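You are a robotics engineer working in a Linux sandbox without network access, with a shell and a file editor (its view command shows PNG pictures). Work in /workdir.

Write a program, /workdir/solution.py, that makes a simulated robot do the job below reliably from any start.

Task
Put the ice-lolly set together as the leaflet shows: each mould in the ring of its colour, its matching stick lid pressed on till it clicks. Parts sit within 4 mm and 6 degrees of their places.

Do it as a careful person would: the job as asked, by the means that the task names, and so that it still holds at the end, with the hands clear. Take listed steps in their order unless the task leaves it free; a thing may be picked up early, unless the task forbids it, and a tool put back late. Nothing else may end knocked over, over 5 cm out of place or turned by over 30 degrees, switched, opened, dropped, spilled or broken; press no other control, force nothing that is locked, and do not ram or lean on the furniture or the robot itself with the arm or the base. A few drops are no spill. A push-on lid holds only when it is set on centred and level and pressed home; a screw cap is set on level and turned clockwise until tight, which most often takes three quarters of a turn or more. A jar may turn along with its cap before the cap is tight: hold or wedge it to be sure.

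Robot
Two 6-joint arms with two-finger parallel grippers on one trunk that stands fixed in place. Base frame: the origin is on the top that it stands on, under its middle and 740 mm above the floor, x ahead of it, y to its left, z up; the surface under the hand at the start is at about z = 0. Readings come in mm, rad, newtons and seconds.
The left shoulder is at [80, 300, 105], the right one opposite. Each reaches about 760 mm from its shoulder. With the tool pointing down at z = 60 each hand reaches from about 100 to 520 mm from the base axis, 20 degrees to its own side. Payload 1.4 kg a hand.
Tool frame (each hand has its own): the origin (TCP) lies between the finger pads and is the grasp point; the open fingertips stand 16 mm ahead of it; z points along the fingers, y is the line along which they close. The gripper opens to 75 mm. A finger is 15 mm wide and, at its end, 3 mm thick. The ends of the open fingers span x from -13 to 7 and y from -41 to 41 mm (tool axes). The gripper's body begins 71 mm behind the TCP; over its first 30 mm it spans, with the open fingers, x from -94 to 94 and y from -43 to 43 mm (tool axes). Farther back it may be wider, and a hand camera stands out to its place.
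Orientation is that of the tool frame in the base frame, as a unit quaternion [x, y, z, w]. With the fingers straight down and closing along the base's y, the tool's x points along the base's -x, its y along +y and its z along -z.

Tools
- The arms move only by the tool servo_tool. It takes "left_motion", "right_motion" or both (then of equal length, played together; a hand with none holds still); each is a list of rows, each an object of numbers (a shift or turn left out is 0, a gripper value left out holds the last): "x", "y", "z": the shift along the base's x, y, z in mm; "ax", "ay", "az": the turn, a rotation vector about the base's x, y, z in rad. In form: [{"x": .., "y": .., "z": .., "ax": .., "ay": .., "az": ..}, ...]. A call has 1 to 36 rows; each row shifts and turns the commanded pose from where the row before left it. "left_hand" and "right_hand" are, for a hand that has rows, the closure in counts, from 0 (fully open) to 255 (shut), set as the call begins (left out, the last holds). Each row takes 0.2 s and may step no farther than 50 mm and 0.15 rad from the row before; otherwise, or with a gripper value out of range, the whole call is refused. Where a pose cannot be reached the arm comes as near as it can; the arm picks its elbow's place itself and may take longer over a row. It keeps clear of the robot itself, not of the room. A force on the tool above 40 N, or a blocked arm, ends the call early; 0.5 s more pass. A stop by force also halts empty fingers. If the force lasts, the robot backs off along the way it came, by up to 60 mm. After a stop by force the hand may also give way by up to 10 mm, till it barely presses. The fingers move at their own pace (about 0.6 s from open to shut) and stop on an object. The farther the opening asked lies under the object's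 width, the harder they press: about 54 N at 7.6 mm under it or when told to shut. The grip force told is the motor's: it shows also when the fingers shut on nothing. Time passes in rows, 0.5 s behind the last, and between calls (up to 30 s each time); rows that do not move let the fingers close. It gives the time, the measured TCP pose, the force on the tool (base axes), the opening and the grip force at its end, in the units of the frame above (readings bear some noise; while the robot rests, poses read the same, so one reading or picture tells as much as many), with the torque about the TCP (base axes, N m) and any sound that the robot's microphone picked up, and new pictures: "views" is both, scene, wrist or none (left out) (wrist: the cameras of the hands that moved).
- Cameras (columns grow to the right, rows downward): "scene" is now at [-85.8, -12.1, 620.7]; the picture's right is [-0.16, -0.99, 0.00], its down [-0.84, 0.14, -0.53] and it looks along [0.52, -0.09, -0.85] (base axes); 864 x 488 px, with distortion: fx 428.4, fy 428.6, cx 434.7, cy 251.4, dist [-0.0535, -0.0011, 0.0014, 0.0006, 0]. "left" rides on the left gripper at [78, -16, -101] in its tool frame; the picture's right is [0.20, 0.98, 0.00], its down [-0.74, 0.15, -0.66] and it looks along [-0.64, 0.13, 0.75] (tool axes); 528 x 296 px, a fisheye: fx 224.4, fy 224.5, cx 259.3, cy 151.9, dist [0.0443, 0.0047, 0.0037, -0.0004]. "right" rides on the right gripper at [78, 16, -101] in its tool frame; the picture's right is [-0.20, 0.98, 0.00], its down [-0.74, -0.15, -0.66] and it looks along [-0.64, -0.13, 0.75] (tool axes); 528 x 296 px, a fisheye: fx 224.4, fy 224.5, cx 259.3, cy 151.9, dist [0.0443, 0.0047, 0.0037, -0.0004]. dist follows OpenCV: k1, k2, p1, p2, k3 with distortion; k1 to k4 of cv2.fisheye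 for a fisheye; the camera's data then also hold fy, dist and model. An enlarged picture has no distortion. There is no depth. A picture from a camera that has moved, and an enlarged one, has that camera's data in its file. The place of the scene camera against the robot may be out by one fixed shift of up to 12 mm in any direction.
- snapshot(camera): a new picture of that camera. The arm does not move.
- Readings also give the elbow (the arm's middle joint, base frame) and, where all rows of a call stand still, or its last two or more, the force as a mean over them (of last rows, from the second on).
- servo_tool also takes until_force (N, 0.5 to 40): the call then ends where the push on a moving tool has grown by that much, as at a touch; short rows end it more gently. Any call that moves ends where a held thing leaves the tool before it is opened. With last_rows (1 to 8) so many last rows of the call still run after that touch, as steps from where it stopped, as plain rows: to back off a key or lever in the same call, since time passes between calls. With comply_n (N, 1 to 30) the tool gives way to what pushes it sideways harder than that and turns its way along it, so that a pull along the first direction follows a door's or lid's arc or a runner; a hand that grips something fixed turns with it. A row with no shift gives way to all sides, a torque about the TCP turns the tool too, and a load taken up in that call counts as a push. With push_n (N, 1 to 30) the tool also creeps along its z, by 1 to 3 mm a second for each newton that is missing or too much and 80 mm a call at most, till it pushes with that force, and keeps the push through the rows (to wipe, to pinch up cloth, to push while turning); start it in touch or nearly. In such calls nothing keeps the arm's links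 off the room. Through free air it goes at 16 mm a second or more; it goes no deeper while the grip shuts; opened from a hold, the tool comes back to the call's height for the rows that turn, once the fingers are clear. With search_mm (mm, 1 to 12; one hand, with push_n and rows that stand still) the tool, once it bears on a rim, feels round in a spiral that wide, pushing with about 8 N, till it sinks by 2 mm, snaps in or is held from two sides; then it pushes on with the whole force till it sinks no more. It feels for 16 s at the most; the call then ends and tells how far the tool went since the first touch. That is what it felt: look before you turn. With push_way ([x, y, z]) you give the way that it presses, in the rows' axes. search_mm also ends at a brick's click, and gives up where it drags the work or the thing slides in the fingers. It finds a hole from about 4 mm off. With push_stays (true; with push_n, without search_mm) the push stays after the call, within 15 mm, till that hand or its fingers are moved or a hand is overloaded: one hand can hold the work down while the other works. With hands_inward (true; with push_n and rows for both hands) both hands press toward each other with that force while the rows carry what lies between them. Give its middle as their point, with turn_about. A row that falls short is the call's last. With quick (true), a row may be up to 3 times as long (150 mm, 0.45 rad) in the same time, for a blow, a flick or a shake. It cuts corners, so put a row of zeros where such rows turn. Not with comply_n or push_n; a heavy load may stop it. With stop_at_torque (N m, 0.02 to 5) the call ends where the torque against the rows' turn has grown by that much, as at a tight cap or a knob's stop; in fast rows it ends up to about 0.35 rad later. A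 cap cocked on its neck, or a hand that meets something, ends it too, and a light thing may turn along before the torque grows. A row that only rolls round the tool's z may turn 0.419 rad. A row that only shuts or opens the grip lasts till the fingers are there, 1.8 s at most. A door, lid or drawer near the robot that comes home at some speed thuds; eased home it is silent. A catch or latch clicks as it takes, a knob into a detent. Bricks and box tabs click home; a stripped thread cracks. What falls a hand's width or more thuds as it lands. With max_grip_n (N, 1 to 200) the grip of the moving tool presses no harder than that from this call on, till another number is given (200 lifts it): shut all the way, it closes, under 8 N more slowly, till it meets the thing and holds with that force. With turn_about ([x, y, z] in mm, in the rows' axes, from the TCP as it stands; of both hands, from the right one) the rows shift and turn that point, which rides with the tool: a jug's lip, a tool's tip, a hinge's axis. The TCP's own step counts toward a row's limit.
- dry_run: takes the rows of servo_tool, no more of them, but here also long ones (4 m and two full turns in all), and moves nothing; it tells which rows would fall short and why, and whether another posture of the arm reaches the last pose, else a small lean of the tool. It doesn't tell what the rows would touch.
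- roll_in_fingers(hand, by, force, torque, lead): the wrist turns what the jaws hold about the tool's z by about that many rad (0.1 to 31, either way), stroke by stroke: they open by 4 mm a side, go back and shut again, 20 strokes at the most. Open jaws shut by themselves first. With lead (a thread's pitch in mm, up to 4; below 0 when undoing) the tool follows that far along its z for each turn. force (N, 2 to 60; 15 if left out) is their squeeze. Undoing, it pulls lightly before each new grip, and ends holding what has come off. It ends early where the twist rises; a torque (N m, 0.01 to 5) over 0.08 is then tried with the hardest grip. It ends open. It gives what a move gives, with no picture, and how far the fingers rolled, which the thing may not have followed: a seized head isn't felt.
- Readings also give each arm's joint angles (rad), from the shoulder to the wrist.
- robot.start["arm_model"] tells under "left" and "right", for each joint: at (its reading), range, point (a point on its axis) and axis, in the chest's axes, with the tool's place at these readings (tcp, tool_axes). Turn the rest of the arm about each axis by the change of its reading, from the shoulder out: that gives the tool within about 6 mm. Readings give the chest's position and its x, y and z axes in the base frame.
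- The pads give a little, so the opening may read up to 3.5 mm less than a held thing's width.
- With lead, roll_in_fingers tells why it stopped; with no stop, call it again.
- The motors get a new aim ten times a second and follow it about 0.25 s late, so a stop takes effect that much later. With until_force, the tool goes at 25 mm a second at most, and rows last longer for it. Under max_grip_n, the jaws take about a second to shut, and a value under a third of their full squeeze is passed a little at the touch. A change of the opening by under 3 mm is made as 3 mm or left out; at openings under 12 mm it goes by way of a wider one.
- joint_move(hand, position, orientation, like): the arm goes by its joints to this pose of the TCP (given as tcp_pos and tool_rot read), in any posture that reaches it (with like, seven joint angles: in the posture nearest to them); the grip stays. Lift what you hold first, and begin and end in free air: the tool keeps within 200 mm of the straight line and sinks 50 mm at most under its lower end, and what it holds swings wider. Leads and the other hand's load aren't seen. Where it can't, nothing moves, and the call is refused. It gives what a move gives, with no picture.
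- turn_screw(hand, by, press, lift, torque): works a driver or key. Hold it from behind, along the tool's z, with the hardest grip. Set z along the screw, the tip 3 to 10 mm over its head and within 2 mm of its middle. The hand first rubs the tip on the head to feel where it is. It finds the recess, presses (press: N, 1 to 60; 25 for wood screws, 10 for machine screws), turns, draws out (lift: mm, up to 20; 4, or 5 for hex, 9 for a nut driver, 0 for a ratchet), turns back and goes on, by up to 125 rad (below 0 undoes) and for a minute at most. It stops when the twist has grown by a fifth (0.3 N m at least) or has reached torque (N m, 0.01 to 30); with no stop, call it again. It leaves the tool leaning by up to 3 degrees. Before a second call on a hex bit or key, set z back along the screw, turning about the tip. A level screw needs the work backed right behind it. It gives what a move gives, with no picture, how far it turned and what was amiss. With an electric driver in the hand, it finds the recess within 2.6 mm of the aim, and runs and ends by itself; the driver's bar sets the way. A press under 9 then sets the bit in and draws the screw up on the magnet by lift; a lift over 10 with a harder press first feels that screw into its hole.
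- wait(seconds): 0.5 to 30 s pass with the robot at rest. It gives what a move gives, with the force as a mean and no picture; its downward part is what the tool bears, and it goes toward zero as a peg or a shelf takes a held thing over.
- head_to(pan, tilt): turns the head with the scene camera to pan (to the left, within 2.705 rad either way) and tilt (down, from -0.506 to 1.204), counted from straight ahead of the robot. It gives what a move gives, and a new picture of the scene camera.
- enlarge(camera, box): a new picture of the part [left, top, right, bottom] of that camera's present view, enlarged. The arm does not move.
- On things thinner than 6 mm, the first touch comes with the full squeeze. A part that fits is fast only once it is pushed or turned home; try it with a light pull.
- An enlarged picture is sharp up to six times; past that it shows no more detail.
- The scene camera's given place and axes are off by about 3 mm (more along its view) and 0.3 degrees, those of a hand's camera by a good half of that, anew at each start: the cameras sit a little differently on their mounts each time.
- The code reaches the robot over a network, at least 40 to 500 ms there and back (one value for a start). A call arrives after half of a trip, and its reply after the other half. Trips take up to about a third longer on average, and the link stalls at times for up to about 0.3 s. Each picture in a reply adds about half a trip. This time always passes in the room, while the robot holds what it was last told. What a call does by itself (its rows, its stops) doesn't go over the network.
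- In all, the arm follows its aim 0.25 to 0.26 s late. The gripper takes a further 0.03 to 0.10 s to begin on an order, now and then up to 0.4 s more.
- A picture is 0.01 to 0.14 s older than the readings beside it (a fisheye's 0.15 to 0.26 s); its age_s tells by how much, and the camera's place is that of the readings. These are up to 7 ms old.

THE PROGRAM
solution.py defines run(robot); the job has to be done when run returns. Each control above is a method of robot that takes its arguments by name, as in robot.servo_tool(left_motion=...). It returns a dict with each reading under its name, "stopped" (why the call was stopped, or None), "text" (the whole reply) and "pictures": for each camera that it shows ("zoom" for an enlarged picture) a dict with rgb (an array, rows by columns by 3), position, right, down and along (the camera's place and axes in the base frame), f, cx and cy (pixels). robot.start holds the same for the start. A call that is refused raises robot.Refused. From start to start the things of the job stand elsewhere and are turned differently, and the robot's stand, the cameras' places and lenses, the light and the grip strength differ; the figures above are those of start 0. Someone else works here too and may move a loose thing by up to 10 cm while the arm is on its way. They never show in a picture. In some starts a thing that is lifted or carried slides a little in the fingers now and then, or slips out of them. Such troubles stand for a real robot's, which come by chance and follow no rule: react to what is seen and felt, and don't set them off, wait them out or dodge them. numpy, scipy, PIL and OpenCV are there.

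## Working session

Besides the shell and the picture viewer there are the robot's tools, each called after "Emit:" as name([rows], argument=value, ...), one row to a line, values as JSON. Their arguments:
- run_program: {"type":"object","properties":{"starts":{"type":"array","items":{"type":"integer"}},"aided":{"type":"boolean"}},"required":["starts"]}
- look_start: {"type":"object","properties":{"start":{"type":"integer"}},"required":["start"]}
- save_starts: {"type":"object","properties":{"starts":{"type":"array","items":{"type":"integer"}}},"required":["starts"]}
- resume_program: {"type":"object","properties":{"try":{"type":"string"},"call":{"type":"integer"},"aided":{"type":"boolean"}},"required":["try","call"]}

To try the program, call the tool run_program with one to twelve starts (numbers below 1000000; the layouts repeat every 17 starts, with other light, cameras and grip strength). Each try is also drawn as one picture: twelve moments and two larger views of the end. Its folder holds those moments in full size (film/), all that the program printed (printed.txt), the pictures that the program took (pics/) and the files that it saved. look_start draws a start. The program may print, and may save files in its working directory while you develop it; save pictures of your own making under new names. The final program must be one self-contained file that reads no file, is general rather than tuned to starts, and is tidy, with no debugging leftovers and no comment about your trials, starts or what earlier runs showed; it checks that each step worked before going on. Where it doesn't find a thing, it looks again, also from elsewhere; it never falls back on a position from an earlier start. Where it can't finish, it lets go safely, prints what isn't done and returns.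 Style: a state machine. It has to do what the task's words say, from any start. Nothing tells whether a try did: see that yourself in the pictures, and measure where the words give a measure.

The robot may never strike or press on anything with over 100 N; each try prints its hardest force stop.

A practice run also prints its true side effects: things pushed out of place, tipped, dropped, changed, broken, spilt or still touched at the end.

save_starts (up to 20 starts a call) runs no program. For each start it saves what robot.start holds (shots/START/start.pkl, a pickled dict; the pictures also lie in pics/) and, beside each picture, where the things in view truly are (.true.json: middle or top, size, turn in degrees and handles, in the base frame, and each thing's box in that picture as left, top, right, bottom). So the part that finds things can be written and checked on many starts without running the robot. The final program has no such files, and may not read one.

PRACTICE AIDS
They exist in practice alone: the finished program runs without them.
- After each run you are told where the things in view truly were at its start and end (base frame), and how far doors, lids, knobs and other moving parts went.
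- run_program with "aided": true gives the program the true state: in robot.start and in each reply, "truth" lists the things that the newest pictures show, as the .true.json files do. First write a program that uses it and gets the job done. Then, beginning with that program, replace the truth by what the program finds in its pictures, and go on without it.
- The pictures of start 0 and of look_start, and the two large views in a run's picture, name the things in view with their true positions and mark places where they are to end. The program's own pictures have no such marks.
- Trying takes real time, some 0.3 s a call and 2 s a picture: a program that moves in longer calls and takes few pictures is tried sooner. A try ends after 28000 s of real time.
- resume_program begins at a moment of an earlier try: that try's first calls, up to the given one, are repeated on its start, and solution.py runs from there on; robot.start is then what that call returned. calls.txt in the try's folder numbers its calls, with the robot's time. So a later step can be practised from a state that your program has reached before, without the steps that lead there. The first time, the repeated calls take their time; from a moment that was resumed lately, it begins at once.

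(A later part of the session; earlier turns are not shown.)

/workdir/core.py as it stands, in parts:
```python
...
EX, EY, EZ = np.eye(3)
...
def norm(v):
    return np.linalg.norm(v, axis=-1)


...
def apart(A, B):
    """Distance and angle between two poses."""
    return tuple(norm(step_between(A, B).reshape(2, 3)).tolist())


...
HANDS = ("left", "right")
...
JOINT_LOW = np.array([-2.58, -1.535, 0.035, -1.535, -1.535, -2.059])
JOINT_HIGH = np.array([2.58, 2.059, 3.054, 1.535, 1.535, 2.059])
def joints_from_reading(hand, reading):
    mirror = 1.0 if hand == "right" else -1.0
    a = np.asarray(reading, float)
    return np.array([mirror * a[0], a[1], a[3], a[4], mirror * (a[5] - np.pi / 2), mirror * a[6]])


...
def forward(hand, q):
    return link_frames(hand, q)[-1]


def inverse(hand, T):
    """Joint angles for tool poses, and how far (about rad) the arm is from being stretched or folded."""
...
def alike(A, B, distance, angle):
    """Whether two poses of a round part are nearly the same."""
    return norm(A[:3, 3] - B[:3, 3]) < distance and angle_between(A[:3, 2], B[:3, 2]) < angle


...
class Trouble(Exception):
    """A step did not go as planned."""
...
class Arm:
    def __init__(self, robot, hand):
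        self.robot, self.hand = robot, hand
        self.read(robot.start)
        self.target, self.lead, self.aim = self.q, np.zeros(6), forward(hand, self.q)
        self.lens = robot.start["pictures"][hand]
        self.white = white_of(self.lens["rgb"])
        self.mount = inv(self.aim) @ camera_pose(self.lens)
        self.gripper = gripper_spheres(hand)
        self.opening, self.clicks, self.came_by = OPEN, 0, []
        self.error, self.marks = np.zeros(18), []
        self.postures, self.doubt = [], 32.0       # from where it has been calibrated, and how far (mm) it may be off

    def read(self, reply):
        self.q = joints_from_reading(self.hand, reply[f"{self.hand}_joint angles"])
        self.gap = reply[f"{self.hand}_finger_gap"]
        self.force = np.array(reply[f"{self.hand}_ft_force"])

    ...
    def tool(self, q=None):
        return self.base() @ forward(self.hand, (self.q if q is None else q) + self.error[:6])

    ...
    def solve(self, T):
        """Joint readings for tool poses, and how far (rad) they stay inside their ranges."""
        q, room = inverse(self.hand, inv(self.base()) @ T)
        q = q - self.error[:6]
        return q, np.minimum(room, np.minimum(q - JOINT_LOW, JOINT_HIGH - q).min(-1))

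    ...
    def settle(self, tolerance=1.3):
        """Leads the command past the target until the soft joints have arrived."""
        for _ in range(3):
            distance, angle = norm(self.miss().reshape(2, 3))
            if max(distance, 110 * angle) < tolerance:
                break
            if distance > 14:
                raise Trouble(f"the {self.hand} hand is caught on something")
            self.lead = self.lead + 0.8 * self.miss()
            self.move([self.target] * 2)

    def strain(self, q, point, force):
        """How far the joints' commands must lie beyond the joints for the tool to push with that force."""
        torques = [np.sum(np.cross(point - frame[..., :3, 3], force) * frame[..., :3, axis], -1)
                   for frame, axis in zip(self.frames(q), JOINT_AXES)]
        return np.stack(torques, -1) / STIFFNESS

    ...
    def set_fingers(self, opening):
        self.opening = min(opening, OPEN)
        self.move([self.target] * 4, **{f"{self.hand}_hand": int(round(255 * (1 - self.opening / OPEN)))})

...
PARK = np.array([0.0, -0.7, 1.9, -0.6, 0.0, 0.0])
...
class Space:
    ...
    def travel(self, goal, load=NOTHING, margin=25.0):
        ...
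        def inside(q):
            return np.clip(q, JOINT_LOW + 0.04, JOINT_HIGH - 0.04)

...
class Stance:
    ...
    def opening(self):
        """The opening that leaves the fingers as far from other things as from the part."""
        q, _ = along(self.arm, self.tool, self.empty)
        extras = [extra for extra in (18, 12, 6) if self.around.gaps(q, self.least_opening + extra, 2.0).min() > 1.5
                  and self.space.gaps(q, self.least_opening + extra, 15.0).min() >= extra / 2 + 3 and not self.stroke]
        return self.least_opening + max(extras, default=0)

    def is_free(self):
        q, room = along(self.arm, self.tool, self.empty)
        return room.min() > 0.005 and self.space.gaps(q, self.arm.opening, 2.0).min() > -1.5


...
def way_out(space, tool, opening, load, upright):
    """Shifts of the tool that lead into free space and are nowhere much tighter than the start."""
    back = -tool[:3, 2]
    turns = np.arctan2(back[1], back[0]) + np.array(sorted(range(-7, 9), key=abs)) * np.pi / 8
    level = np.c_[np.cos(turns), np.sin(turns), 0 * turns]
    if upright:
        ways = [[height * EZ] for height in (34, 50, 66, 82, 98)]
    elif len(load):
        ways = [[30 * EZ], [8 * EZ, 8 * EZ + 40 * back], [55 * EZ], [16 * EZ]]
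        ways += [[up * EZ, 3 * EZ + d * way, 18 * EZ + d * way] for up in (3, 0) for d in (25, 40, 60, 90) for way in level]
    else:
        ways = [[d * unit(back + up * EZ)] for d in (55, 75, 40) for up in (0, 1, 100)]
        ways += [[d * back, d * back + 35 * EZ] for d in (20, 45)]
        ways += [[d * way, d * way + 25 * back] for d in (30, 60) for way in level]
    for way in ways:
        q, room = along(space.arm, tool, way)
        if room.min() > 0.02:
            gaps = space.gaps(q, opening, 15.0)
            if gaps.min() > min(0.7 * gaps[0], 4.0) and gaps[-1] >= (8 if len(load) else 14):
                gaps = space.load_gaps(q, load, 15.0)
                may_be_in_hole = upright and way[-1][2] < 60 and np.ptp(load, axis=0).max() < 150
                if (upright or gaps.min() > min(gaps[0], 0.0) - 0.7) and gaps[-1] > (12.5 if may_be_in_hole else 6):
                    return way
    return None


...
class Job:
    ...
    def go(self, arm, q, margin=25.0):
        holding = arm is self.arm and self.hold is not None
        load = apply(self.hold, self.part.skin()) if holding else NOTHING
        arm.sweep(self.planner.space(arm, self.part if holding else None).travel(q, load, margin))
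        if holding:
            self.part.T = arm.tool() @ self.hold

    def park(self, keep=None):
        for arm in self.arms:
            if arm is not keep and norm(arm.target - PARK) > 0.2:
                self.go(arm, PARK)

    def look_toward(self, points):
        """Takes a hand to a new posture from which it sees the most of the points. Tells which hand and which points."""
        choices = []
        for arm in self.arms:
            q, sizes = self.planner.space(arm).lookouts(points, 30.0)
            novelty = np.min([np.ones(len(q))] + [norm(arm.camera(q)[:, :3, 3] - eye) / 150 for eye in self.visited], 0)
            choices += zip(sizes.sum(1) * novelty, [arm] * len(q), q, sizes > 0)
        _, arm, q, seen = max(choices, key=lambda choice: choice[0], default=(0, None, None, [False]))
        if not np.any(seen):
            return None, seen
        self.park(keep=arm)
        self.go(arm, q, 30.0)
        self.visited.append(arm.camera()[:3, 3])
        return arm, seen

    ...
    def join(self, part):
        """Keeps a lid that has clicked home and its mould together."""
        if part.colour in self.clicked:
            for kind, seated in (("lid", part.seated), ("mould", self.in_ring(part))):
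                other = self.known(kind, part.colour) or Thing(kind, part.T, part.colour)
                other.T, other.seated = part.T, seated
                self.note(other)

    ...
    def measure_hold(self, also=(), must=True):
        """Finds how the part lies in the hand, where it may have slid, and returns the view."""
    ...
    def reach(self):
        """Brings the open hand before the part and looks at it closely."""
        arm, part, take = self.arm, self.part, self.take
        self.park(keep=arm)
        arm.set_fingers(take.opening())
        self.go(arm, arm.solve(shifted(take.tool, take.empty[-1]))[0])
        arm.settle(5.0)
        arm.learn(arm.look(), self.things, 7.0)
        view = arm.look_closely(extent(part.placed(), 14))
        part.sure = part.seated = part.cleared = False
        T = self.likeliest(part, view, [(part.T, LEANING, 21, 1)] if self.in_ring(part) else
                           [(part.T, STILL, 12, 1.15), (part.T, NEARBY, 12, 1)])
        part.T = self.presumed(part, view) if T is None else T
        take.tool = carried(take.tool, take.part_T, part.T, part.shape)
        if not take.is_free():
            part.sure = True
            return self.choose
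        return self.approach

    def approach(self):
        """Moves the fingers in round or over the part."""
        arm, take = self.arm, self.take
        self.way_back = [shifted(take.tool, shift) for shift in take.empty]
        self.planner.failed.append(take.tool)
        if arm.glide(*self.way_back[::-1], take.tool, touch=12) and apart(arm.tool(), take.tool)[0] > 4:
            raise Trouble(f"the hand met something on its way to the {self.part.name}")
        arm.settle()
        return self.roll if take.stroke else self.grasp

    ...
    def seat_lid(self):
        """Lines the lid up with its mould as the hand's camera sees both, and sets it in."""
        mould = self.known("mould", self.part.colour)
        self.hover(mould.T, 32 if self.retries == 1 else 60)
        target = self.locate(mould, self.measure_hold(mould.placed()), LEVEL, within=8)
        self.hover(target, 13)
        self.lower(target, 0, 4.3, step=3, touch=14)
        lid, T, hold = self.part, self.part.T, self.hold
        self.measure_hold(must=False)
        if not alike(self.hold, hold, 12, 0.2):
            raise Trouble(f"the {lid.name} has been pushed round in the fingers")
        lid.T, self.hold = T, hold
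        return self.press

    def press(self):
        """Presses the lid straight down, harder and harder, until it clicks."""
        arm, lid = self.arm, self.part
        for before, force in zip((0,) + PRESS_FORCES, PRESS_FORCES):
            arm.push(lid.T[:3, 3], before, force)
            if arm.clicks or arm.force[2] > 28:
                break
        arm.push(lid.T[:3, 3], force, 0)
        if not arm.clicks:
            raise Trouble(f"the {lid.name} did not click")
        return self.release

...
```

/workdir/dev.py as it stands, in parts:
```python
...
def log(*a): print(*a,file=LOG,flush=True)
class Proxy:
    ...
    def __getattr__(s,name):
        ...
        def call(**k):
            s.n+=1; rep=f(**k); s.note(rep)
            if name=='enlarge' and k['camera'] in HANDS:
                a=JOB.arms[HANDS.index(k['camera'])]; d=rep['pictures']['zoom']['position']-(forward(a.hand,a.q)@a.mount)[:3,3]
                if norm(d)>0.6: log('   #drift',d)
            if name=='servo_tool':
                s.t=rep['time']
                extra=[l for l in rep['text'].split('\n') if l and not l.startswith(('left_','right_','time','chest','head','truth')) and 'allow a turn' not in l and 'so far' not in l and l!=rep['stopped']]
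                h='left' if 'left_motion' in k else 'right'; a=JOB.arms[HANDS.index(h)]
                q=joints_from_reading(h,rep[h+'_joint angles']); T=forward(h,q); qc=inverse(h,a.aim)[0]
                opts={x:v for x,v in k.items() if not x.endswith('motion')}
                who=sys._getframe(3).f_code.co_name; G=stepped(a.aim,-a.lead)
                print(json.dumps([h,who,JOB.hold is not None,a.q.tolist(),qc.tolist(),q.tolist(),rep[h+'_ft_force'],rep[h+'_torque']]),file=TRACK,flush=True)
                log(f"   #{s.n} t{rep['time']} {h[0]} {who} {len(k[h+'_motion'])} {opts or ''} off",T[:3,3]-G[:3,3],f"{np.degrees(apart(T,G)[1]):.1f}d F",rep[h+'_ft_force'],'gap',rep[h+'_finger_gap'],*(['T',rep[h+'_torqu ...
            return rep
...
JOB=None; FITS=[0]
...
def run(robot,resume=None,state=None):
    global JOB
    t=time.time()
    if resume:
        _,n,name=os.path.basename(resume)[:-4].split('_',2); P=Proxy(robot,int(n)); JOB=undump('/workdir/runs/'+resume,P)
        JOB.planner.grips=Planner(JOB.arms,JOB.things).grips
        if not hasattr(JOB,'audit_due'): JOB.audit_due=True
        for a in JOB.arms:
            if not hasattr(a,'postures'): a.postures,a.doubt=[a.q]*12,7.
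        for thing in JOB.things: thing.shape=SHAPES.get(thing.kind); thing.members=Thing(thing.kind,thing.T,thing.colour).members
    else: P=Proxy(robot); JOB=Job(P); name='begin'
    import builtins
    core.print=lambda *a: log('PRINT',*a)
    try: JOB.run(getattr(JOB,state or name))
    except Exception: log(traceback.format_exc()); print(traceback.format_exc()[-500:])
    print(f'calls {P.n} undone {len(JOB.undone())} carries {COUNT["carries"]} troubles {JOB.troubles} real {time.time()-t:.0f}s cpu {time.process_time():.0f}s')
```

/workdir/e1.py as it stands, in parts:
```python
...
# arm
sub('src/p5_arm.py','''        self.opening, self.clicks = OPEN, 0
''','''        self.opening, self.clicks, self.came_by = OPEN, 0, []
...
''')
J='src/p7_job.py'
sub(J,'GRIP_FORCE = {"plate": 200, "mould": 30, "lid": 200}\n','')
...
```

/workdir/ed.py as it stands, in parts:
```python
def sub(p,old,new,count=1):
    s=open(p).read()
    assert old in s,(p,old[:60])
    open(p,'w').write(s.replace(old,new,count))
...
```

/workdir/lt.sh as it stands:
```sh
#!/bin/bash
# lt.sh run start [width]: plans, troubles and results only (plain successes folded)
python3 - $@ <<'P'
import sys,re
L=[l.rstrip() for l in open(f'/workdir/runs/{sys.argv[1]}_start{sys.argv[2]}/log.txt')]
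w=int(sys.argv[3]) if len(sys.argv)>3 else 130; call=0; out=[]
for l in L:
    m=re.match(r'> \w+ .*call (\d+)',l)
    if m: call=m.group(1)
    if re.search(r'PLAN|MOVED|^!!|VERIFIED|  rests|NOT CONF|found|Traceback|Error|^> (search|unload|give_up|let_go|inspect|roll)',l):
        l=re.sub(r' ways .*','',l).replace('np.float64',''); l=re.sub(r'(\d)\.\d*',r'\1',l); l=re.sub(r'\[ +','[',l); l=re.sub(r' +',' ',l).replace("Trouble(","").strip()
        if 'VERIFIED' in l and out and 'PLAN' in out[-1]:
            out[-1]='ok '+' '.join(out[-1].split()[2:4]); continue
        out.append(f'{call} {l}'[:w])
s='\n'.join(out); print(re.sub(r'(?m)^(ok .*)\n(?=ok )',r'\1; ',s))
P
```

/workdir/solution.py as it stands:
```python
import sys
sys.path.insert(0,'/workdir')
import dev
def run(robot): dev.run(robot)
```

```bash
cd /workdir && cat > t_stop.py <<'P'
import sys,json,glob,re; sys.path.insert(0,'/workdir')
from core import *
np.set_printoptions(precision=3,suppress=True,linewidth=200)
for d in sorted(glob.glob('/workdir/runs/03[3-9]*')+glob.glob('/workdir/runs/04*')):
    try: L=[json.loads(l) for l in open(d+'/track.txt')]
    except FileNotFoundError: continue
    txt=open(d+'/log.txt').read()
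    out=[]
    for h in HANDS:
        R=[t for t in L if t[0]==h and t[1] in('settle','sweep','approach','bring','grasp','release')]
        if not R: continue
        q=np.array([t[5] for t in R]); c=np.array([t[4] for t in R])
        e=re.findall(rf'learn {h} .* err \[(.*?)\]',txt)
        e=np.radians([float(x) for x in e[-1].split()]) if e else np.zeros(6)
        for j in range(6):
            for s,lim in ((1,JOINT_HIGH),(-1,JOINT_LOW)):
                k=np.argmax(s*c[:,j])
                if s*(lim[j]-c[k,j])<0.1: out.append(f'{h[0]}{j}{"+" if s>0 else "-"} cmd {c[k,j]:.3f} lag {s*(c[k,j]-q[k,j]):.3f} e {e[j]:.3f}')
    print(d[14:],' | '.join(out))
P
python3 t_stop.py
```

```text
033_start0 r3+ cmd 1.446 lag 0.010 e -0.031 | r5- cmd -2.039 lag 0.004 e -0.040
033_start10 r3+ cmd 1.495 lag 0.006 e 0.066
033_start11 l3+ cmd 1.477 lag 0.014 e 0.005 | r3+ cmd 1.462 lag 0.012 e -0.021 | r5- cmd -2.035 lag 0.017 e 0.000
033_start13 l3+ cmd 1.475 lag 0.009 e -0.033 | r2+ cmd 2.965 lag 0.008 e 0.014 | r5+ cmd 1.983 lag -0.000 e -0.000
033_start15 
033_start16 l3+ cmd 1.436 lag 0.007 e -0.045 | r3+ cmd 1.460 lag 0.010 e -0.038 | r5- cmd -2.043 lag 0.153 e -0.061
033_start5 l3+ cmd 1.443 lag 0.015 e -0.019 | r3+ cmd 1.488 lag 0.006 e -0.003
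033_start8 l3+ cmd 1.492 lag 0.008 e 0.070 | r3+ cmd 1.504 lag 0.000 e 0.019
034_start13 r2+ cmd 2.976 lag 0.012 e 0.009
035_start13 
036_start30 l3+ cmd 1.451 lag -0.017 e -0.030 | r3+ cmd 1.495 lag 0.008 e 0.045 | r5+ cmd 1.978 lag 0.015 e 0.005 | r5- cmd -1.981 lag 0.005 e 0.005
036_start31 l3+ cmd 1.462 lag -0.001 e -0.033 | r3+ cmd 1.502 lag -0.009 e 0.016
036_start35 r3+ cmd 1.511 lag 0.019 e -0.016
036_start36 l3+ cmd 1.464 lag 0.005 e 0.054 | r3+ cmd 1.501 lag 0.002 e -0.066
036_start37 l3+ cmd 1.510 lag 0.002 e -0.016 | r3+ cmd 1.495 lag 0.008 e 0.065 | r5- cmd -1.977 lag 0.017 e 0.063
036_start38 r3+ cmd 1.493 lag 0.016 e 0.003
036_start39 r3+ cmd 1.512 lag 0.015 e -0.002
036_start40 l3+ cmd 1.488 lag 0.004 e 0.003 | r3+ cmd 1.525 lag 0.001 e -0.047
037_start40 
038_start41 l3+ cmd 1.450 lag 0.010 e 0.054 | r3+ cmd 1.528 lag 0.003 e 0.016 | r5+ cmd 2.011 lag -0.019 e -0.014
038_start42 l3+ cmd 1.566 lag 0.117 e 0.077 | r3+ cmd 1.500 lag 0.027 e 0.028
038_start43 r3+ cmd 1.462 lag 0.022 e -0.007
038_start44 l3+ cmd 1.494 lag 0.016 e 0.040 | r3+ cmd 1.507 lag 0.015 e 0.068 | r4- cmd -1.451 lag 0.023 e -0.000
038_start45 l3+ cmd 1.441 lag 0.001 e 0.007 | r3+ cmd 1.483 lag 0.015 e -0.021
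038_start46 l2+ cmd 2.968 lag 0.006 e 0.005 | l3+ cmd 1.464 lag -0.023 e 0.003 | r3+ cmd 1.474 lag 0.050 e 0.028
038_start47 l3+ cmd 1.451 lag -0.017 e -0.030 | r2+ cmd 2.975 lag -0.008 e 0.002 | r3+ cmd 1.482 lag 0.016 e 0.047
038_start48 
038_start49 
038_start50 r3+ cmd 1.470 lag 0.007 e -0.038 | r5- cmd -1.972 lag 0.010 e -0.063
038_start51 l3+ cmd 1.444 lag 0.008 e -0.035 | r3+ cmd 1.489 lag 0.007 e -0.038
038_start56 l3+ cmd 1.458 lag -0.013 e -0.010 | r2+ cmd 2.975 lag 0.010 e 0.010 | r3+ cmd 1.456 lag 0.004 e -0.005
```

```bash
cd /workdir && sed -n 1,30p src/p1_geometry.py && cat > e_a.py <<'P'
from ed import *
sub('src/p5_arm.py','''        self.error, self.marks = np.zeros(18), []
''','''        self.low, self.high = JOINT_LOW, JOINT_HIGH
        self.error, self.marks = np.zeros(18), []
''')
sub('src/p5_arm.py','np.minimum(q - JOINT_LOW, JOINT_HIGH - q).min(-1))','np.minimum(q - self.low, self.high - q).min(-1))')
sub('src/p5_arm.py','''                break
            if distance > 14:
''','''                break
            self.mind_stops()
            if distance > 14:
''')
sub('src/p5_arm.py','''    def strain(self''','''    def mind_stops(self):
        """A joint whose reading is off may meet its stop early. Its range is then narrowed."""
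        lag = inverse(self.hand, self.aim)[0] - self.q
        at_low, at_high = (lag < -0.045) & (self.q < JOINT_LOW + 0.15), (lag > 0.045) & (self.q > JOINT_HIGH - 0.15)
        if np.any(at_low | at_high):
            self.low, self.high = np.where(at_low, self.q, self.low), np.where(at_high, self.q, self.high)
            self.target, self.lead = self.q, np.zeros(6)
            raise Trouble(f"a joint of the {self.hand} arm is at its stop")

    def anchor(self):
        """Sets the commanded pose afresh if stops have left it elsewhere than is believed. For free air only."""
        if not alike(forward(self.hand, self.q), self.aim, 11, 0.045):
            self.lead, self.aim = np.zeros(6), forward(self.hand, self.target)
            self.read(self.robot.joint_move(hand=self.hand, position=self.aim[:3, 3].tolist(), like=self.reading,
                                            orientation=Rotation.from_matrix(self.aim[:3, :3]).as_quat().tolist()))

    def strain(self''')
sub('src/p5_arm.py','''        self.q = joints_from_reading(self.hand, reply[f"{self.hand}_joint angles"])
''','''        self.reading = [float(angle) for angle in reply[f"{self.hand}_joint angles"]]
        self.q = joints_from_reading(self.hand, self.reading)
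''')
sub('src/p6_planning.py','np.clip(q, JOINT_LOW + 0.04, JOINT_HIGH - 0.04)','np.clip(q, arm.low + 0.04, arm.high - 0.04)')
sub('src/p6_planning.py','''        ways += [[d * way, d * way + 25 * back] for d in (30, 60) for way in level]
''','''        ways += [[up * EZ, up * EZ + d * way, up * EZ + d * way + 25 * back] for up in (4, 0) for d in (30, 60) for way in level]
''')
sub('src/p7_job.py','''                self.go(arm, PARK)
''','''                self.go(arm, PARK)
                arm.anchor()
''')
sub('src/p7_job.py','''        lid, T, hold = self.part, self.part.T, self.hold
        self.measure_hold(must=False)
        if not alike(self.hold, hold, 12, 0.2):
            raise Trouble(f"the {lid.name} has been pushed round in the fingers")
        lid.T, self.hold = T, hold
''','')
sub('src/p7_job.py','''until it clicks."""
        arm, lid = self.arm, self.part
''','''until it clicks or slides off."""
        arm, lid, start = self.arm, self.part, self.arm.tool()
''')
sub('src/p7_job.py','''            if arm.clicks or arm.force[2] > 28:''','''            if arm.clicks or arm.force[2] > 28 or norm((arm.tool() - start)[:2, 3]) > 7.5:''')
sub('src/p7_job.py','''        self.park(keep=arm)
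        arm.set_fingers(take.opening())
''','''        self.park(keep=arm)
        self.planner.failed.append(take.tool)       # until it has worked
        arm.set_fingers(take.opening())
''')
sub('src/p7_job.py','''        if not take.is_free():
            part.sure = True
''','''        if not take.is_free():
            self.planner.failed.pop()
            part.sure = True
''')
sub('src/p7_job.py','''        self.planner.failed.append(take.tool)
        if arm.glide''','''        if arm.glide''')
sub('dev.py','''            if not hasattr(a,'postures')''','''            if not hasattr(a,'low'): a.low,a.high=JOINT_LOW,JOINT_HIGH
            if not hasattr(a,'postures')''')
sub('dev.py','''            if name=='servo_tool':
''','''            if name=='joint_move':
                h=k['hand']; T=forward(h,joints_from_reading(h,rep[h+'_joint angles'])); G=JOB.arms[HANDS.index(h)].aim
                log(f"   ANCHOR #{s.n} t{rep['time']} {h} off",T[:3,3]-G[:3,3],f"{np.degrees(apart(T,G)[1]):.1f}d",rep['stopped'],rep['text'][:100].replace('\\n',' | '))
            if name=='servo_tool':
''')
P
PYTHONPATH=. python3 e_a.py && ./build.sh && cat e3.py; ls runs/038_start42/state_3*; sed -i 's/PLAN|MOVED/PLAN|ANCHOR|MOVED/' lt.sh; grep -h " sweep " runs/038_start4[13-9]/log.txt runs/036*/log.txt -B0 | wc -l; python3 - <<'P'
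import sys,json,glob; sys.path.insert(0,'/workdir')
from core import *
r=[]
for d in glob.glob('/workdir/runs/03[68]*'):
    if '038_start42' in d: continue
    for l in open(d+'/track.txt'):
        t=json.loads(l)
        if t[1]=='sweep' and norm(np.array(t[4])-PARK)<0.25: r.append(apart(forward(t[0],np.array(t[4])),forward(t[0],np.array(t[5]))))
r=np.array(r); print(len(r),np.percentile(r,[50,90,99,100],axis=0))
P
```

```text
from copy import copy
from itertools import combinations, islice, product

import cv2
import numpy as np
from scipy.optimize import least_squares
from scipy.sparse.csgraph import dijkstra
from scipy.spatial.transform import Rotation

# ---------------------------------------------------------------------------
# Rigid transforms (4 x 4 matrices, mm and rad)
# ---------------------------------------------------------------------------

EX, EY, EZ = np.eye(3)
rad = np.radians


def unit(v):
    v = np.asarray(v, float)
    return v / (np.linalg.norm(v, axis=-1, keepdims=True) + 1e-12)


def norm(v):
    return np.linalg.norm(v, axis=-1)


def wrap(angle):
    return (angle + np.pi) % (2 * np.pi) - np.pi


import sys; sys.path.insert(0,'/workdir')
import dev
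from dev import *
def run(robot): dev.run(robot,'036_start40/state_584_choose.pkl')
runs/038_start42/state_308_choose.pkl
runs/038_start42/state_316_recover.pkl
runs/038_start42/state_328_choose.pkl
runs/038_start42/state_335_choose.pkl
runs/038_start42/state_341_recover.pkl
runs/038_start42/state_353_choose.pkl
runs/038_start42/state_360_choose.pkl
runs/038_start42/state_363_recover.pkl
runs/038_start42/state_373_choose.pkl
runs/038_start42/state_380_choose.pkl
runs/038_start42/state_382_recover.pkl
runs/038_start42/state_38_choose.pkl
runs/038_start42/state_393_choose.pkl
2617
502 [[ 3.97828161  0.01710937]
 [ 6.65290127  0.02632159]
 [ 9.37889518  0.03902934]
 [12.27044896  0.05115089]]
```

```bash
cd /workdir && cat > e3.py <<'P'
import sys; sys.path.insert(0,'/workdir')
import dev
from dev import *
def run(robot):
    dev.STOP=lambda j,name: name=='verify' and j.part.name=='red lid' and j.part.seated or j.robot.n>520
    dev.run(robot,'038_start42/state_363_recover.pkl')
P
printf "import sys; sys.path.insert(0,'/workdir')\nfrom e3 import run\n" > solution.py
```

```text
(no output)
```

Emit:
resume_program(try="038_start42", call=363, aided=true)

```text
start 42: the program ran to its end; ended at 912 s after 135 calls; force stops 0; side effects: none; picture: runs/039_start42/film.png
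truly, at the start (base frame, mm): steel lolly stand middle [361.0, 7.0, 34.0], turned 179.0 degrees; white rack plate middle [265.0, -237.0, 25.0], turned -93.0 degrees; green lolly mould middle [415.0, 405.0, 51.0], turned -90.0 degrees; purple lolly mould middle [511.0, 402.0, 51.0], turned 68.0 degrees; orange lolly mould middle [395.0, 186.0, 51.0], turned -150.0 degrees; yellow lolly mould middle [330.0, 405.0, 51.0], turned -90.0 degrees; red lolly mould middle [258.0, 380.0, 51.0], turned 118.0 degrees; blue lolly mould middle [619.0, 269.0, 18.0], turned -100.0 degrees; blue stick lid middle [543.0, -129.0, 24.0], turned -30.0 degrees; yellow stick lid middle [497.0, -285.0, 56.0], turned -90.0 degrees; red stick lid middle [376.0, -439.0, 24.0], turned -102.0 degrees; orange stick lid middle [450.0, -129.0, 24.0], turned 52.0 degrees; green stick lid middle [494.0, -485.0, 24.0], turned -83.0 degrees; purple stick lid middle [422.0, -365.0, 56.0], turned -90.0 degrees; left mould board middle [375.0, 325.0, 22.0], turned -90.0 degrees; right mould board middle [375.0, -285.0, 32.0], turned -90.0 degrees
truly, at the end (base frame, mm): steel lolly stand middle [361.0, 7.0, 34.0], turned 179.0 degrees; white rack plate middle [361.0, 7.0, 67.0], turned 179.0 degrees; green lolly mould middle [427.0, 52.0, 55.0], turned -135.0 degrees; purple lolly mould middle [297.0, 54.0, 55.0], turned -8.0 degrees; orange lolly mould middle [359.0, -39.0, 55.0], turned -167.0 degrees; yellow lolly mould middle [297.0, -36.0, 55.0], turned -134.0 degrees; red lolly mould middle [422.0, -41.0, 55.0], turned 133.0 degrees; blue lolly mould middle [363.0, 52.0, 55.0], turned 14.0 degrees; blue stick lid middle [543.0, -129.0, 24.0], turned -30.0 degrees; yellow stick lid middle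 [297.0, -36.0, 89.0], turned -47.0 degrees; red stick lid middle [422.0, -41.0, 89.0], turned -171.0 degrees; orange stick lid middle [359.0, -39.0, 89.0], turned -171.0 degrees; green stick lid middle [494.0, -485.0, 24.0], turned -83.0 degrees; purple stick lid middle [422.0, -365.0, 56.0], turned -90.0 degrees
calls 498 undone 3 carries 5 troubles 4 real 162s cpu 17s
```

```bash
cd /workdir && ./lt.sh 039 42 190; grep -A3 -B3 ANCHOR runs/039_start42/log.txt | cut -c1-200
```

```text
363 ANCHOR #365 t695 left off [4 2 -4] 2d None time: 695 | left_tcp_pos: [293, 302, 619] | left_tool_rot: [-0, 0, 0, 0] | left_ft_fo
381 PLAN orange lid [417 152 18] t71 left w16 lean 75 r1 to SEAT
381 !! reach 'a joint of the left arm is at its stop')
400 PLAN orange lid [417 152 18] t71 left w16 lean 105 r0 to [158 -166 20] t71
418 rests orange lid [156 -158 17] t70
ok orange lid
451 PLAN red lid [377 -439 24] t113 right w43 lean 120 r1 to [291 -309 28] t71
468 MOVED red stick lid [289, -310, 27] -> [284, -314, 25] t 70 call 469
470 rests red lid [289 -312 24] t71
ok red lid
> recover orange lid call 363
> survey  call 363
   #364 t694.3 l sweep 31  off [-16.6  11.5   2.8] 5.4d F [-0.3, -0.9, 0.6] gap 47.8
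   ANCHOR #365 t695.1 left off [ 4.4  2.8 -4.8] 2.2d None time: 695.1 | left_tcp_pos: [293.2, 302.6, 619.9] | left_tool_rot: [-0.008, 0.312, 0.0, 0.95] | left_ft_fo
> choose  call 374
> audit orange lid call 374
  fit1 judge plate at [361.1   7.3  56.7] t0.2 moved [0.1 0.  0.7] 0.2d n=524 share=0.66 | vs truth [0.1 0.3 0.7] t0
```

```bash
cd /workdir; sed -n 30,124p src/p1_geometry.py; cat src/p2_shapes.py
```

```text
def angle_between(a, b):
    return float(np.arccos(np.clip(unit(a) @ unit(b), -1, 1)))


def rotvec(T):
    return Rotation.from_matrix(T[..., :3, :3]).as_rotvec()


def pose(position=(0, 0, 0), turn=(0, 0, 0)):
    T = np.eye(4)
    T[:3, :3] = cv2.Rodrigues(np.asarray(turn, float))[0]
    T[:3, 3] = position
    return T


def spin(axis, angle):
    """Turns about one coordinate axis (0, 1 or 2), for any array of angles."""
    angle = np.asarray(angle, float)
    T = np.tile(np.eye(4), angle.shape + (1, 1))
    i, j = (axis + 1) % 3, (axis + 2) % 3
    T[..., i, i] = T[..., j, j] = np.cos(angle)
    T[..., j, i] = np.sin(angle)
    T[..., i, j] = -np.sin(angle)
    return T


def inv(T):
    out = np.array(T, float)
    out[..., :3, :3] = np.swapaxes(T[..., :3, :3], -1, -2)
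    out[..., :3, 3] = -np.einsum("...ij,...j->...i", out[..., :3, :3], T[..., :3, 3])
    return out


def apply(T, points):
    return np.asarray(points, float) @ np.swapaxes(T[..., :3, :3], -1, -2) + (
        T[..., None, :3, 3] if T.ndim > 2 else T[:3, 3])


def shifted(T, shift):
    out = np.array(T, float)
    out[..., :3, 3] += shift
    return out


def turned(T, turn, about):
    """T turned by a rotation vector about a fixed point."""
    return pose(about, turn) @ pose(-np.asarray(about, float)) @ T


def turn_from_to(a, b):
    return unit(np.cross(a, b)) * angle_between(a, b)


def flat_pose(x, y, z, yaw):
    return pose((x, y, z), (0, 0, yaw))


def yaw_of(T):
    return float(np.arctan2(T[1, 0], T[0, 0]))


def axial_pose(origin, axis):
    """Pose of a round part: z along its axis, y level."""
    tilt, yaw = np.arccos(np.clip(unit(axis)[2], -1, 1)), np.arctan2(axis[1], axis[0])
    return shifted(spin(2, yaw) @ spin(1, tilt), origin)


def blend(A, B, shares):
    """Poses on the straight way from A to B."""
    shares = np.asarray(shares, float)[:, None]
    out = np.tile(np.eye(4), (len(shares), 1, 1))
    out[:, :3, :3] = Rotation.from_rotvec(shares * rotvec(B @ inv(A))).as_matrix() @ A[:3, :3]
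    out[:, :3, 3] = A[:3, 3] + shares * (B[:3, 3] - A[:3, 3])
    return out


def step_between(A, B):
    """The shift and the turn that lead from one pose to another."""
    return np.r_[B[:3, 3] - A[:3, 3], rotvec(B @ inv(A))]


def stepped(T, step):
    return shifted(turned(T, step[3:], T[:3, 3]), step[:3])


def apart(A, B):
    """Distance and angle between two poses."""
    return tuple(norm(step_between(A, B).reshape(2, 3)).tolist())


# ---------------------------------------------------------------------------
# Arm kinematics. Joints are counted as for the right arm: base, shoulder,
# elbow, wrist pitch, wrist yaw (0 = straight), roll.
# ---------------------------------------------------------------------------


# ---------------------------------------------------------------------------
# Shapes. Each tells its distance from points, its distance from rays and the
# corners of its convex pieces.
# ---------------------------------------------------------------------------

COARSE_TURNS = np.linspace(0, np.pi, 19)
FINE_TURNS = np.linspace(-1, 1, 11) * np.pi / 22


class Round:
    """A union of convex pieces about the z axis, each a list of circles (height, radius) from the top down."""

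    def __init__(self, *pieces):
        self.pieces = [np.array(piece, float) for piece in pieces]
        self.height, self.radius = np.vstack(self.pieces).T
        sizes = [len(piece) for piece in pieces]
        self.first = np.cumsum([0] + sizes[:-1])
        self.piece_of = np.repeat(np.arange(len(sizes)), sizes)
        self.solid = min(sizes) > 1

    def corners(self, T, count=32):
        a = np.linspace(0, 2 * np.pi, count, endpoint=False)
        return [apply(T, np.stack([np.outer(p[:, 1], np.cos(a)), np.outer(p[:, 1], np.sin(a)),
                                   np.outer(p[:, 0], 1 + 0 * a)], -1).reshape(-1, 3)) for p in self.pieces]

    def lowest(self, T):
        """The lowest point of the shape at a pose."""
        down = unit(T[2, 2] * T[:3, 2] - EZ) * (abs(T[2, 2]) < 0.99999)
        points = T[:3, 3] + self.height[:, None] * T[:3, 2] + self.radius[:, None] * down
        return points[points[:, 2].argmin()]

    def skin(self, spacing):
        """Points spread over the surface."""
        points = []
        for piece in self.pieces:
            for z in np.linspace(piece[0, 0], piece[-1, 0], 2 + int((piece[0, 0] - piece[-1, 0]) / spacing)):
                r = np.interp(-z, -piece[:, 0], piece[:, 1])
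                a = np.linspace(0, 2 * np.pi, 3 + int(2 * np.pi * r / spacing), endpoint=False)
                points.append(np.c_[r * np.cos(a), r * np.sin(a), z + 0 * a])
        return np.vstack(points)

    def distance(self, points):
        r, z = np.hypot(points[..., 0], points[..., 1]), points[..., 2]
        out = []
        for piece in self.pieces:
            side = r - np.interp(-z, -piece[:, 0], piece[:, 1])
            end = np.maximum(z - piece[0, 0], piece[-1, 0] - z)
            out.append(np.hypot(np.maximum(side, 0), np.maximum(end, 0)) + np.minimum(np.maximum(side, end), 0))
        return np.min(out, 0)

    def ray_gap(self, T, outline):
        """For each ray: its signed distance from the silhouette, the normal and the nearest point."""
        o, d, axis, origin = outline.origin, outline.ray, T[:3, 2], T[:3, 3]
        rows = np.arange(len(d))
        cosine = d @ axis
        sine = np.sqrt(np.maximum(1 - cosine ** 2, 1e-12))
        e1 = (axis - cosine[:, None] * d) / sine[:, None]
        u = np.sum((o - origin) * e1, 1)
        across = o - origin - u[:, None] * e1 - np.sum((o - origin) * d, 1)[:, None] * d
        v, e2 = norm(across), unit(across)

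        def gaps(turns):
            c, s = np.cos(turns), np.sin(turns)
            reach = ((sine[:, None] * c)[..., None] * self.height
                     + np.hypot(cosine[:, None] * c, s)[..., None] * self.radius)
            return (u[:, None] * c + v[:, None] * s)[..., None] - reach

        coarse = np.minimum.reduceat(gaps(COARSE_TURNS[None]), self.first, axis=2)
        piece = coarse.max(1).argmin(1)
        turns = COARSE_TURNS[coarse[rows, :, piece].argmax(1)][:, None] + FINE_TURNS
        fine = np.where((self.piece_of == piece[:, None])[:, None], gaps(turns), np.inf)
        best = fine.min(2).argmax(1)
        circle = fine[rows, best].argmin(1)
        turn = turns[rows, best][:, None]
        normal = np.cos(turn) * e1 + np.sin(turn) * e2
        on_rim = (origin + self.height[circle, None] * axis
                  + self.radius[circle, None] * unit(normal - (normal @ axis)[:, None] * axis))
        side = np.cross(axis, normal)
        slant = np.sum(d * side, 1)
        depth = (np.sum((origin - o) * side, 1) * slant + 0.02 * np.sum((on_rim - o) * d, 1)) / (slant ** 2 + 0.02)
        return fine[rows, best, circle], normal, o + depth[:, None] * d


class Box:
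    """A box between two corners, with holes (x, y, radius) along z."""

    solid = True

    def __init__(self, low, high, holes=()):
        self.low, self.high, self.holes = np.array(low, float), np.array(high, float), holes
        self.middle, self.half = (self.low + self.high) / 2, (self.high - self.low) / 2

    def corners(self, T, count=None):
        return [apply(T, list(product(*zip(self.low, self.high))))]

    def skin(self, spacing):
        points = np.array(list(product(*(np.linspace(a, b, 2 + int((b - a) / spacing))
                                         for a, b in zip(self.low, self.high)))))
        return points[self.distance(points) < 0.1]

    def distance(self, points):
        beyond = np.abs(points - self.middle) - self.half
        out = norm(np.maximum(beyond, 0)) + np.minimum(beyond.max(-1), 0)
        for x, y, radius in self.holes:
            out = np.maximum(out, radius - np.hypot(points[..., 0] - x, points[..., 1] - y))
        return out

    def ray_gap(self, T, outline):
        o, d = apply(inv(T), outline.origin) - self.middle, outline.ray @ T[:3, :3]
        rows = np.arange(len(d))
        normals = unit(np.cross(d[:, None], np.eye(3)))
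        normals *= np.sign(np.sum(normals * o[:, None], -1, keepdims=True))
        gaps = np.sum(normals * o[:, None], -1) - np.abs(normals) @ self.half
        edge = gaps.argmax(1)
        normal, flat = normals[rows, edge], d * (1 - np.eye(3)[edge])
        depth = np.sum((np.sign(normal) * self.half - o) * flat, 1) / (np.sum(flat * flat, 1) + 1e-9)
        return gaps[rows, edge], normal @ T[:3, :3].T, outline.origin + depth[:, None] * outline.ray

    def ray_hit(self, T, origin, rays):
        """How far each ray runs until it meets the box."""
        o, d = apply(inv(T), origin), rays @ T[:3, :3] + 1e-9
        a, b = (self.low - o) / d, (self.high - o) / d
        enter, leave = np.minimum(a, b).max(-1), np.maximum(a, b).min(-1)
        return np.where((enter < leave) & (enter > 0), enter, np.inf)


# ---------------------------------------------------------------------------
# The things on the table, each a list of members (colour, shape, pose).
# A mould's origin is the middle of its mouth and a lid's the middle of its
# disc's underside, so the two agree on a closed mould. The plate's origin is
# the middle of its upper face; its large hole and the stand's thick pin are at +x.
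# ---------------------------------------------------------------------------

HERE = np.eye(4)
MOULD = Round([(0, 21), (-14, 21)], [(-14, 18), (-57, 18), (-85, 11.5)])
LID = Round([(36, 4), (34.8, 6.8), (32, 8), (4, 8)], [(4, 20.5), (3, 21.5), (0, 21.5)],
            [(0, 14.4), (-5.7, 14.4), (-7, 13)], [(-7, 4), (-49, 4), (-52, 2)])
SHAPES = {"mould": MOULD, "lid": LID, "closed mould": Round(*LID.pieces[:2], *MOULD.pieces)}
KINDS = ("mould", "lid")
RINGS = {"yellow": (64, 46), "orange": (0, 46), "red": (-64, 46),
         "purple": (64, -46), "blue": (0, -46), "green": (-64, -46)}
COLOURS = tuple(RINGS)
PIN_X, PIN_TOP, PLATE_TOP, MOULD_TOP = 104.0, 68.0, 56.0, 97.0
PIN_RADII = (4.0, 7.0)
LID_HOLES = [(x, y, 15) for x in (47, 122) for y in (-80, 0, 80)]
BOARD_TOP, LID_RACK_TOP = 8.0, 64.0


def board_with_rack(near, far, top, holes):
    boxes = [Box((-155, -140, 0), (155, 140, 8)), Box((near, -120, top - 6), (far, 120, top), holes),
             Box((near, -120, 8), (far, -114, top)), Box((near, 114, 8), (far, 120, top))]
    return [("teal", box, HERE) for box in boxes]


MODELS = {
    "plate": [(None, Box((-118, -76, -6), (118, 76, 0), [xy + (19,) for xy in RINGS.values()]), HERE),
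              (None, Box((-26, -4, 0), (26, 4, 28)), HERE)]
    + [(colour, Round([(0, 27)]), pose(xy + (0,))) for colour, xy in RINGS.items()],
    "stand": [("steel", Box((-120, -78, 4), (120, 78, 12)), HERE)]
    + [(None, Round([(50, 11), (12, 11)], [(PIN_TOP, r), (50, r)]), pose((x, 0, 0)))
       for x, r in zip((-PIN_X, PIN_X), PIN_RADII)],
    "mould rack": board_with_rack(-80, 75, 44, [(x, y, 19) for x in (-45, 40) for y in (-80, 0, 80)]),
    "lid rack": board_with_rack(17.5, 152, LID_RACK_TOP, LID_HOLES),
    "leaflet": [(None, Box((0, -211, 0), (6, 211, 299)), spin(1, rad(28)))],
    "basket": [(None, Box((-155, -76, 0), (155, 76, 92)), HERE), (None, Box((-140, -60, 0), (140, 76, 138)), HERE)],
    "table": [(None, Box((-850, 0, -50), (0, 1220, 0)), HERE), (None, Box((0, -50, 0), (50, 1220, 900)), HERE),
              (None, Box((-1400, -50, 0), (0, 0, 900)), HERE)],
    "robot": [(None, Round([(40, 56), (0, 56)], [(560, 34), (40, 34)]), pose((7, 0, 0)))]
    + [(None, Box((-36, -101, 0), (36, 101, 4)), pose(base)) for base in ARM_BASE.values()],
}


class Thing:
    def __init__(self, kind, T, colour=None):
        self.kind, self.colour, self.T = kind, colour, T
        self.name = f"{colour} {kind}" if colour else kind
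        self.shape = SHAPES.get(kind)
        self.members = [(colour, self.shape, HERE)] if self.shape else MODELS[kind]
        self.sure = True        # its pose has been measured
        self.seated = False     # it is in its place in the set
        self.cleared = False    # it can still be taken once the set is built

    def placed(self, T=None):
        T = self.T if T is None else T
        return [(colour, shape, T @ local) for colour, shape, local in self.members]

    def skin(self, spacing=9.0):
        return np.vstack([apply(local, shape.skin(spacing)) for _, shape, local in self.members if shape.solid])

    def middle(self, T=None):
        height = (self.shape.height.min() + self.shape.height.max()) / 2 if self.shape else 0.0
        return apply(self.T if T is None else T, height * EZ)


class Obstacles:
    """Solid members that spheres have to keep clear of."""

    def __init__(self, members):
        self.solids = []
        for _, shape, T in members:
            if shape.solid:
                corners = np.vstack(shape.corners(T, 12))
                self.solids.append((shape, inv(T), corners.min(0) - 1, corners.max(0) + 1))

    def clearance(self, centres, radii, enough):
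        """The least gap of each set of spheres (the last but one axis), counted up to enough."""
        points = centres.reshape(-1, 3)
        radii = np.broadcast_to(radii, centres.shape[:-1]).ravel()
        gap = np.full(len(points), float(enough))
        if len(points):
            low, high = (points.T - radii - enough).copy(), (points.T + radii + enough).copy()
            least, most = low.min(1), high.max(1)
            for shape, to_local, a, b in self.solids:
                if np.all(least < b) and np.all(most > a):
                    near = np.flatnonzero((low[2] < b[2]) & (low[1] < b[1]) & (high[1] > a[1])
                                          & (low[0] < b[0]) & (high[0] > a[0]))
                    if len(near):
                        gap[near] = np.minimum(gap[near], shape.distance(apply(to_local, points[near])) - radii[near])
        return gap.reshape(centres.shape[:-1]).min(-1)
```

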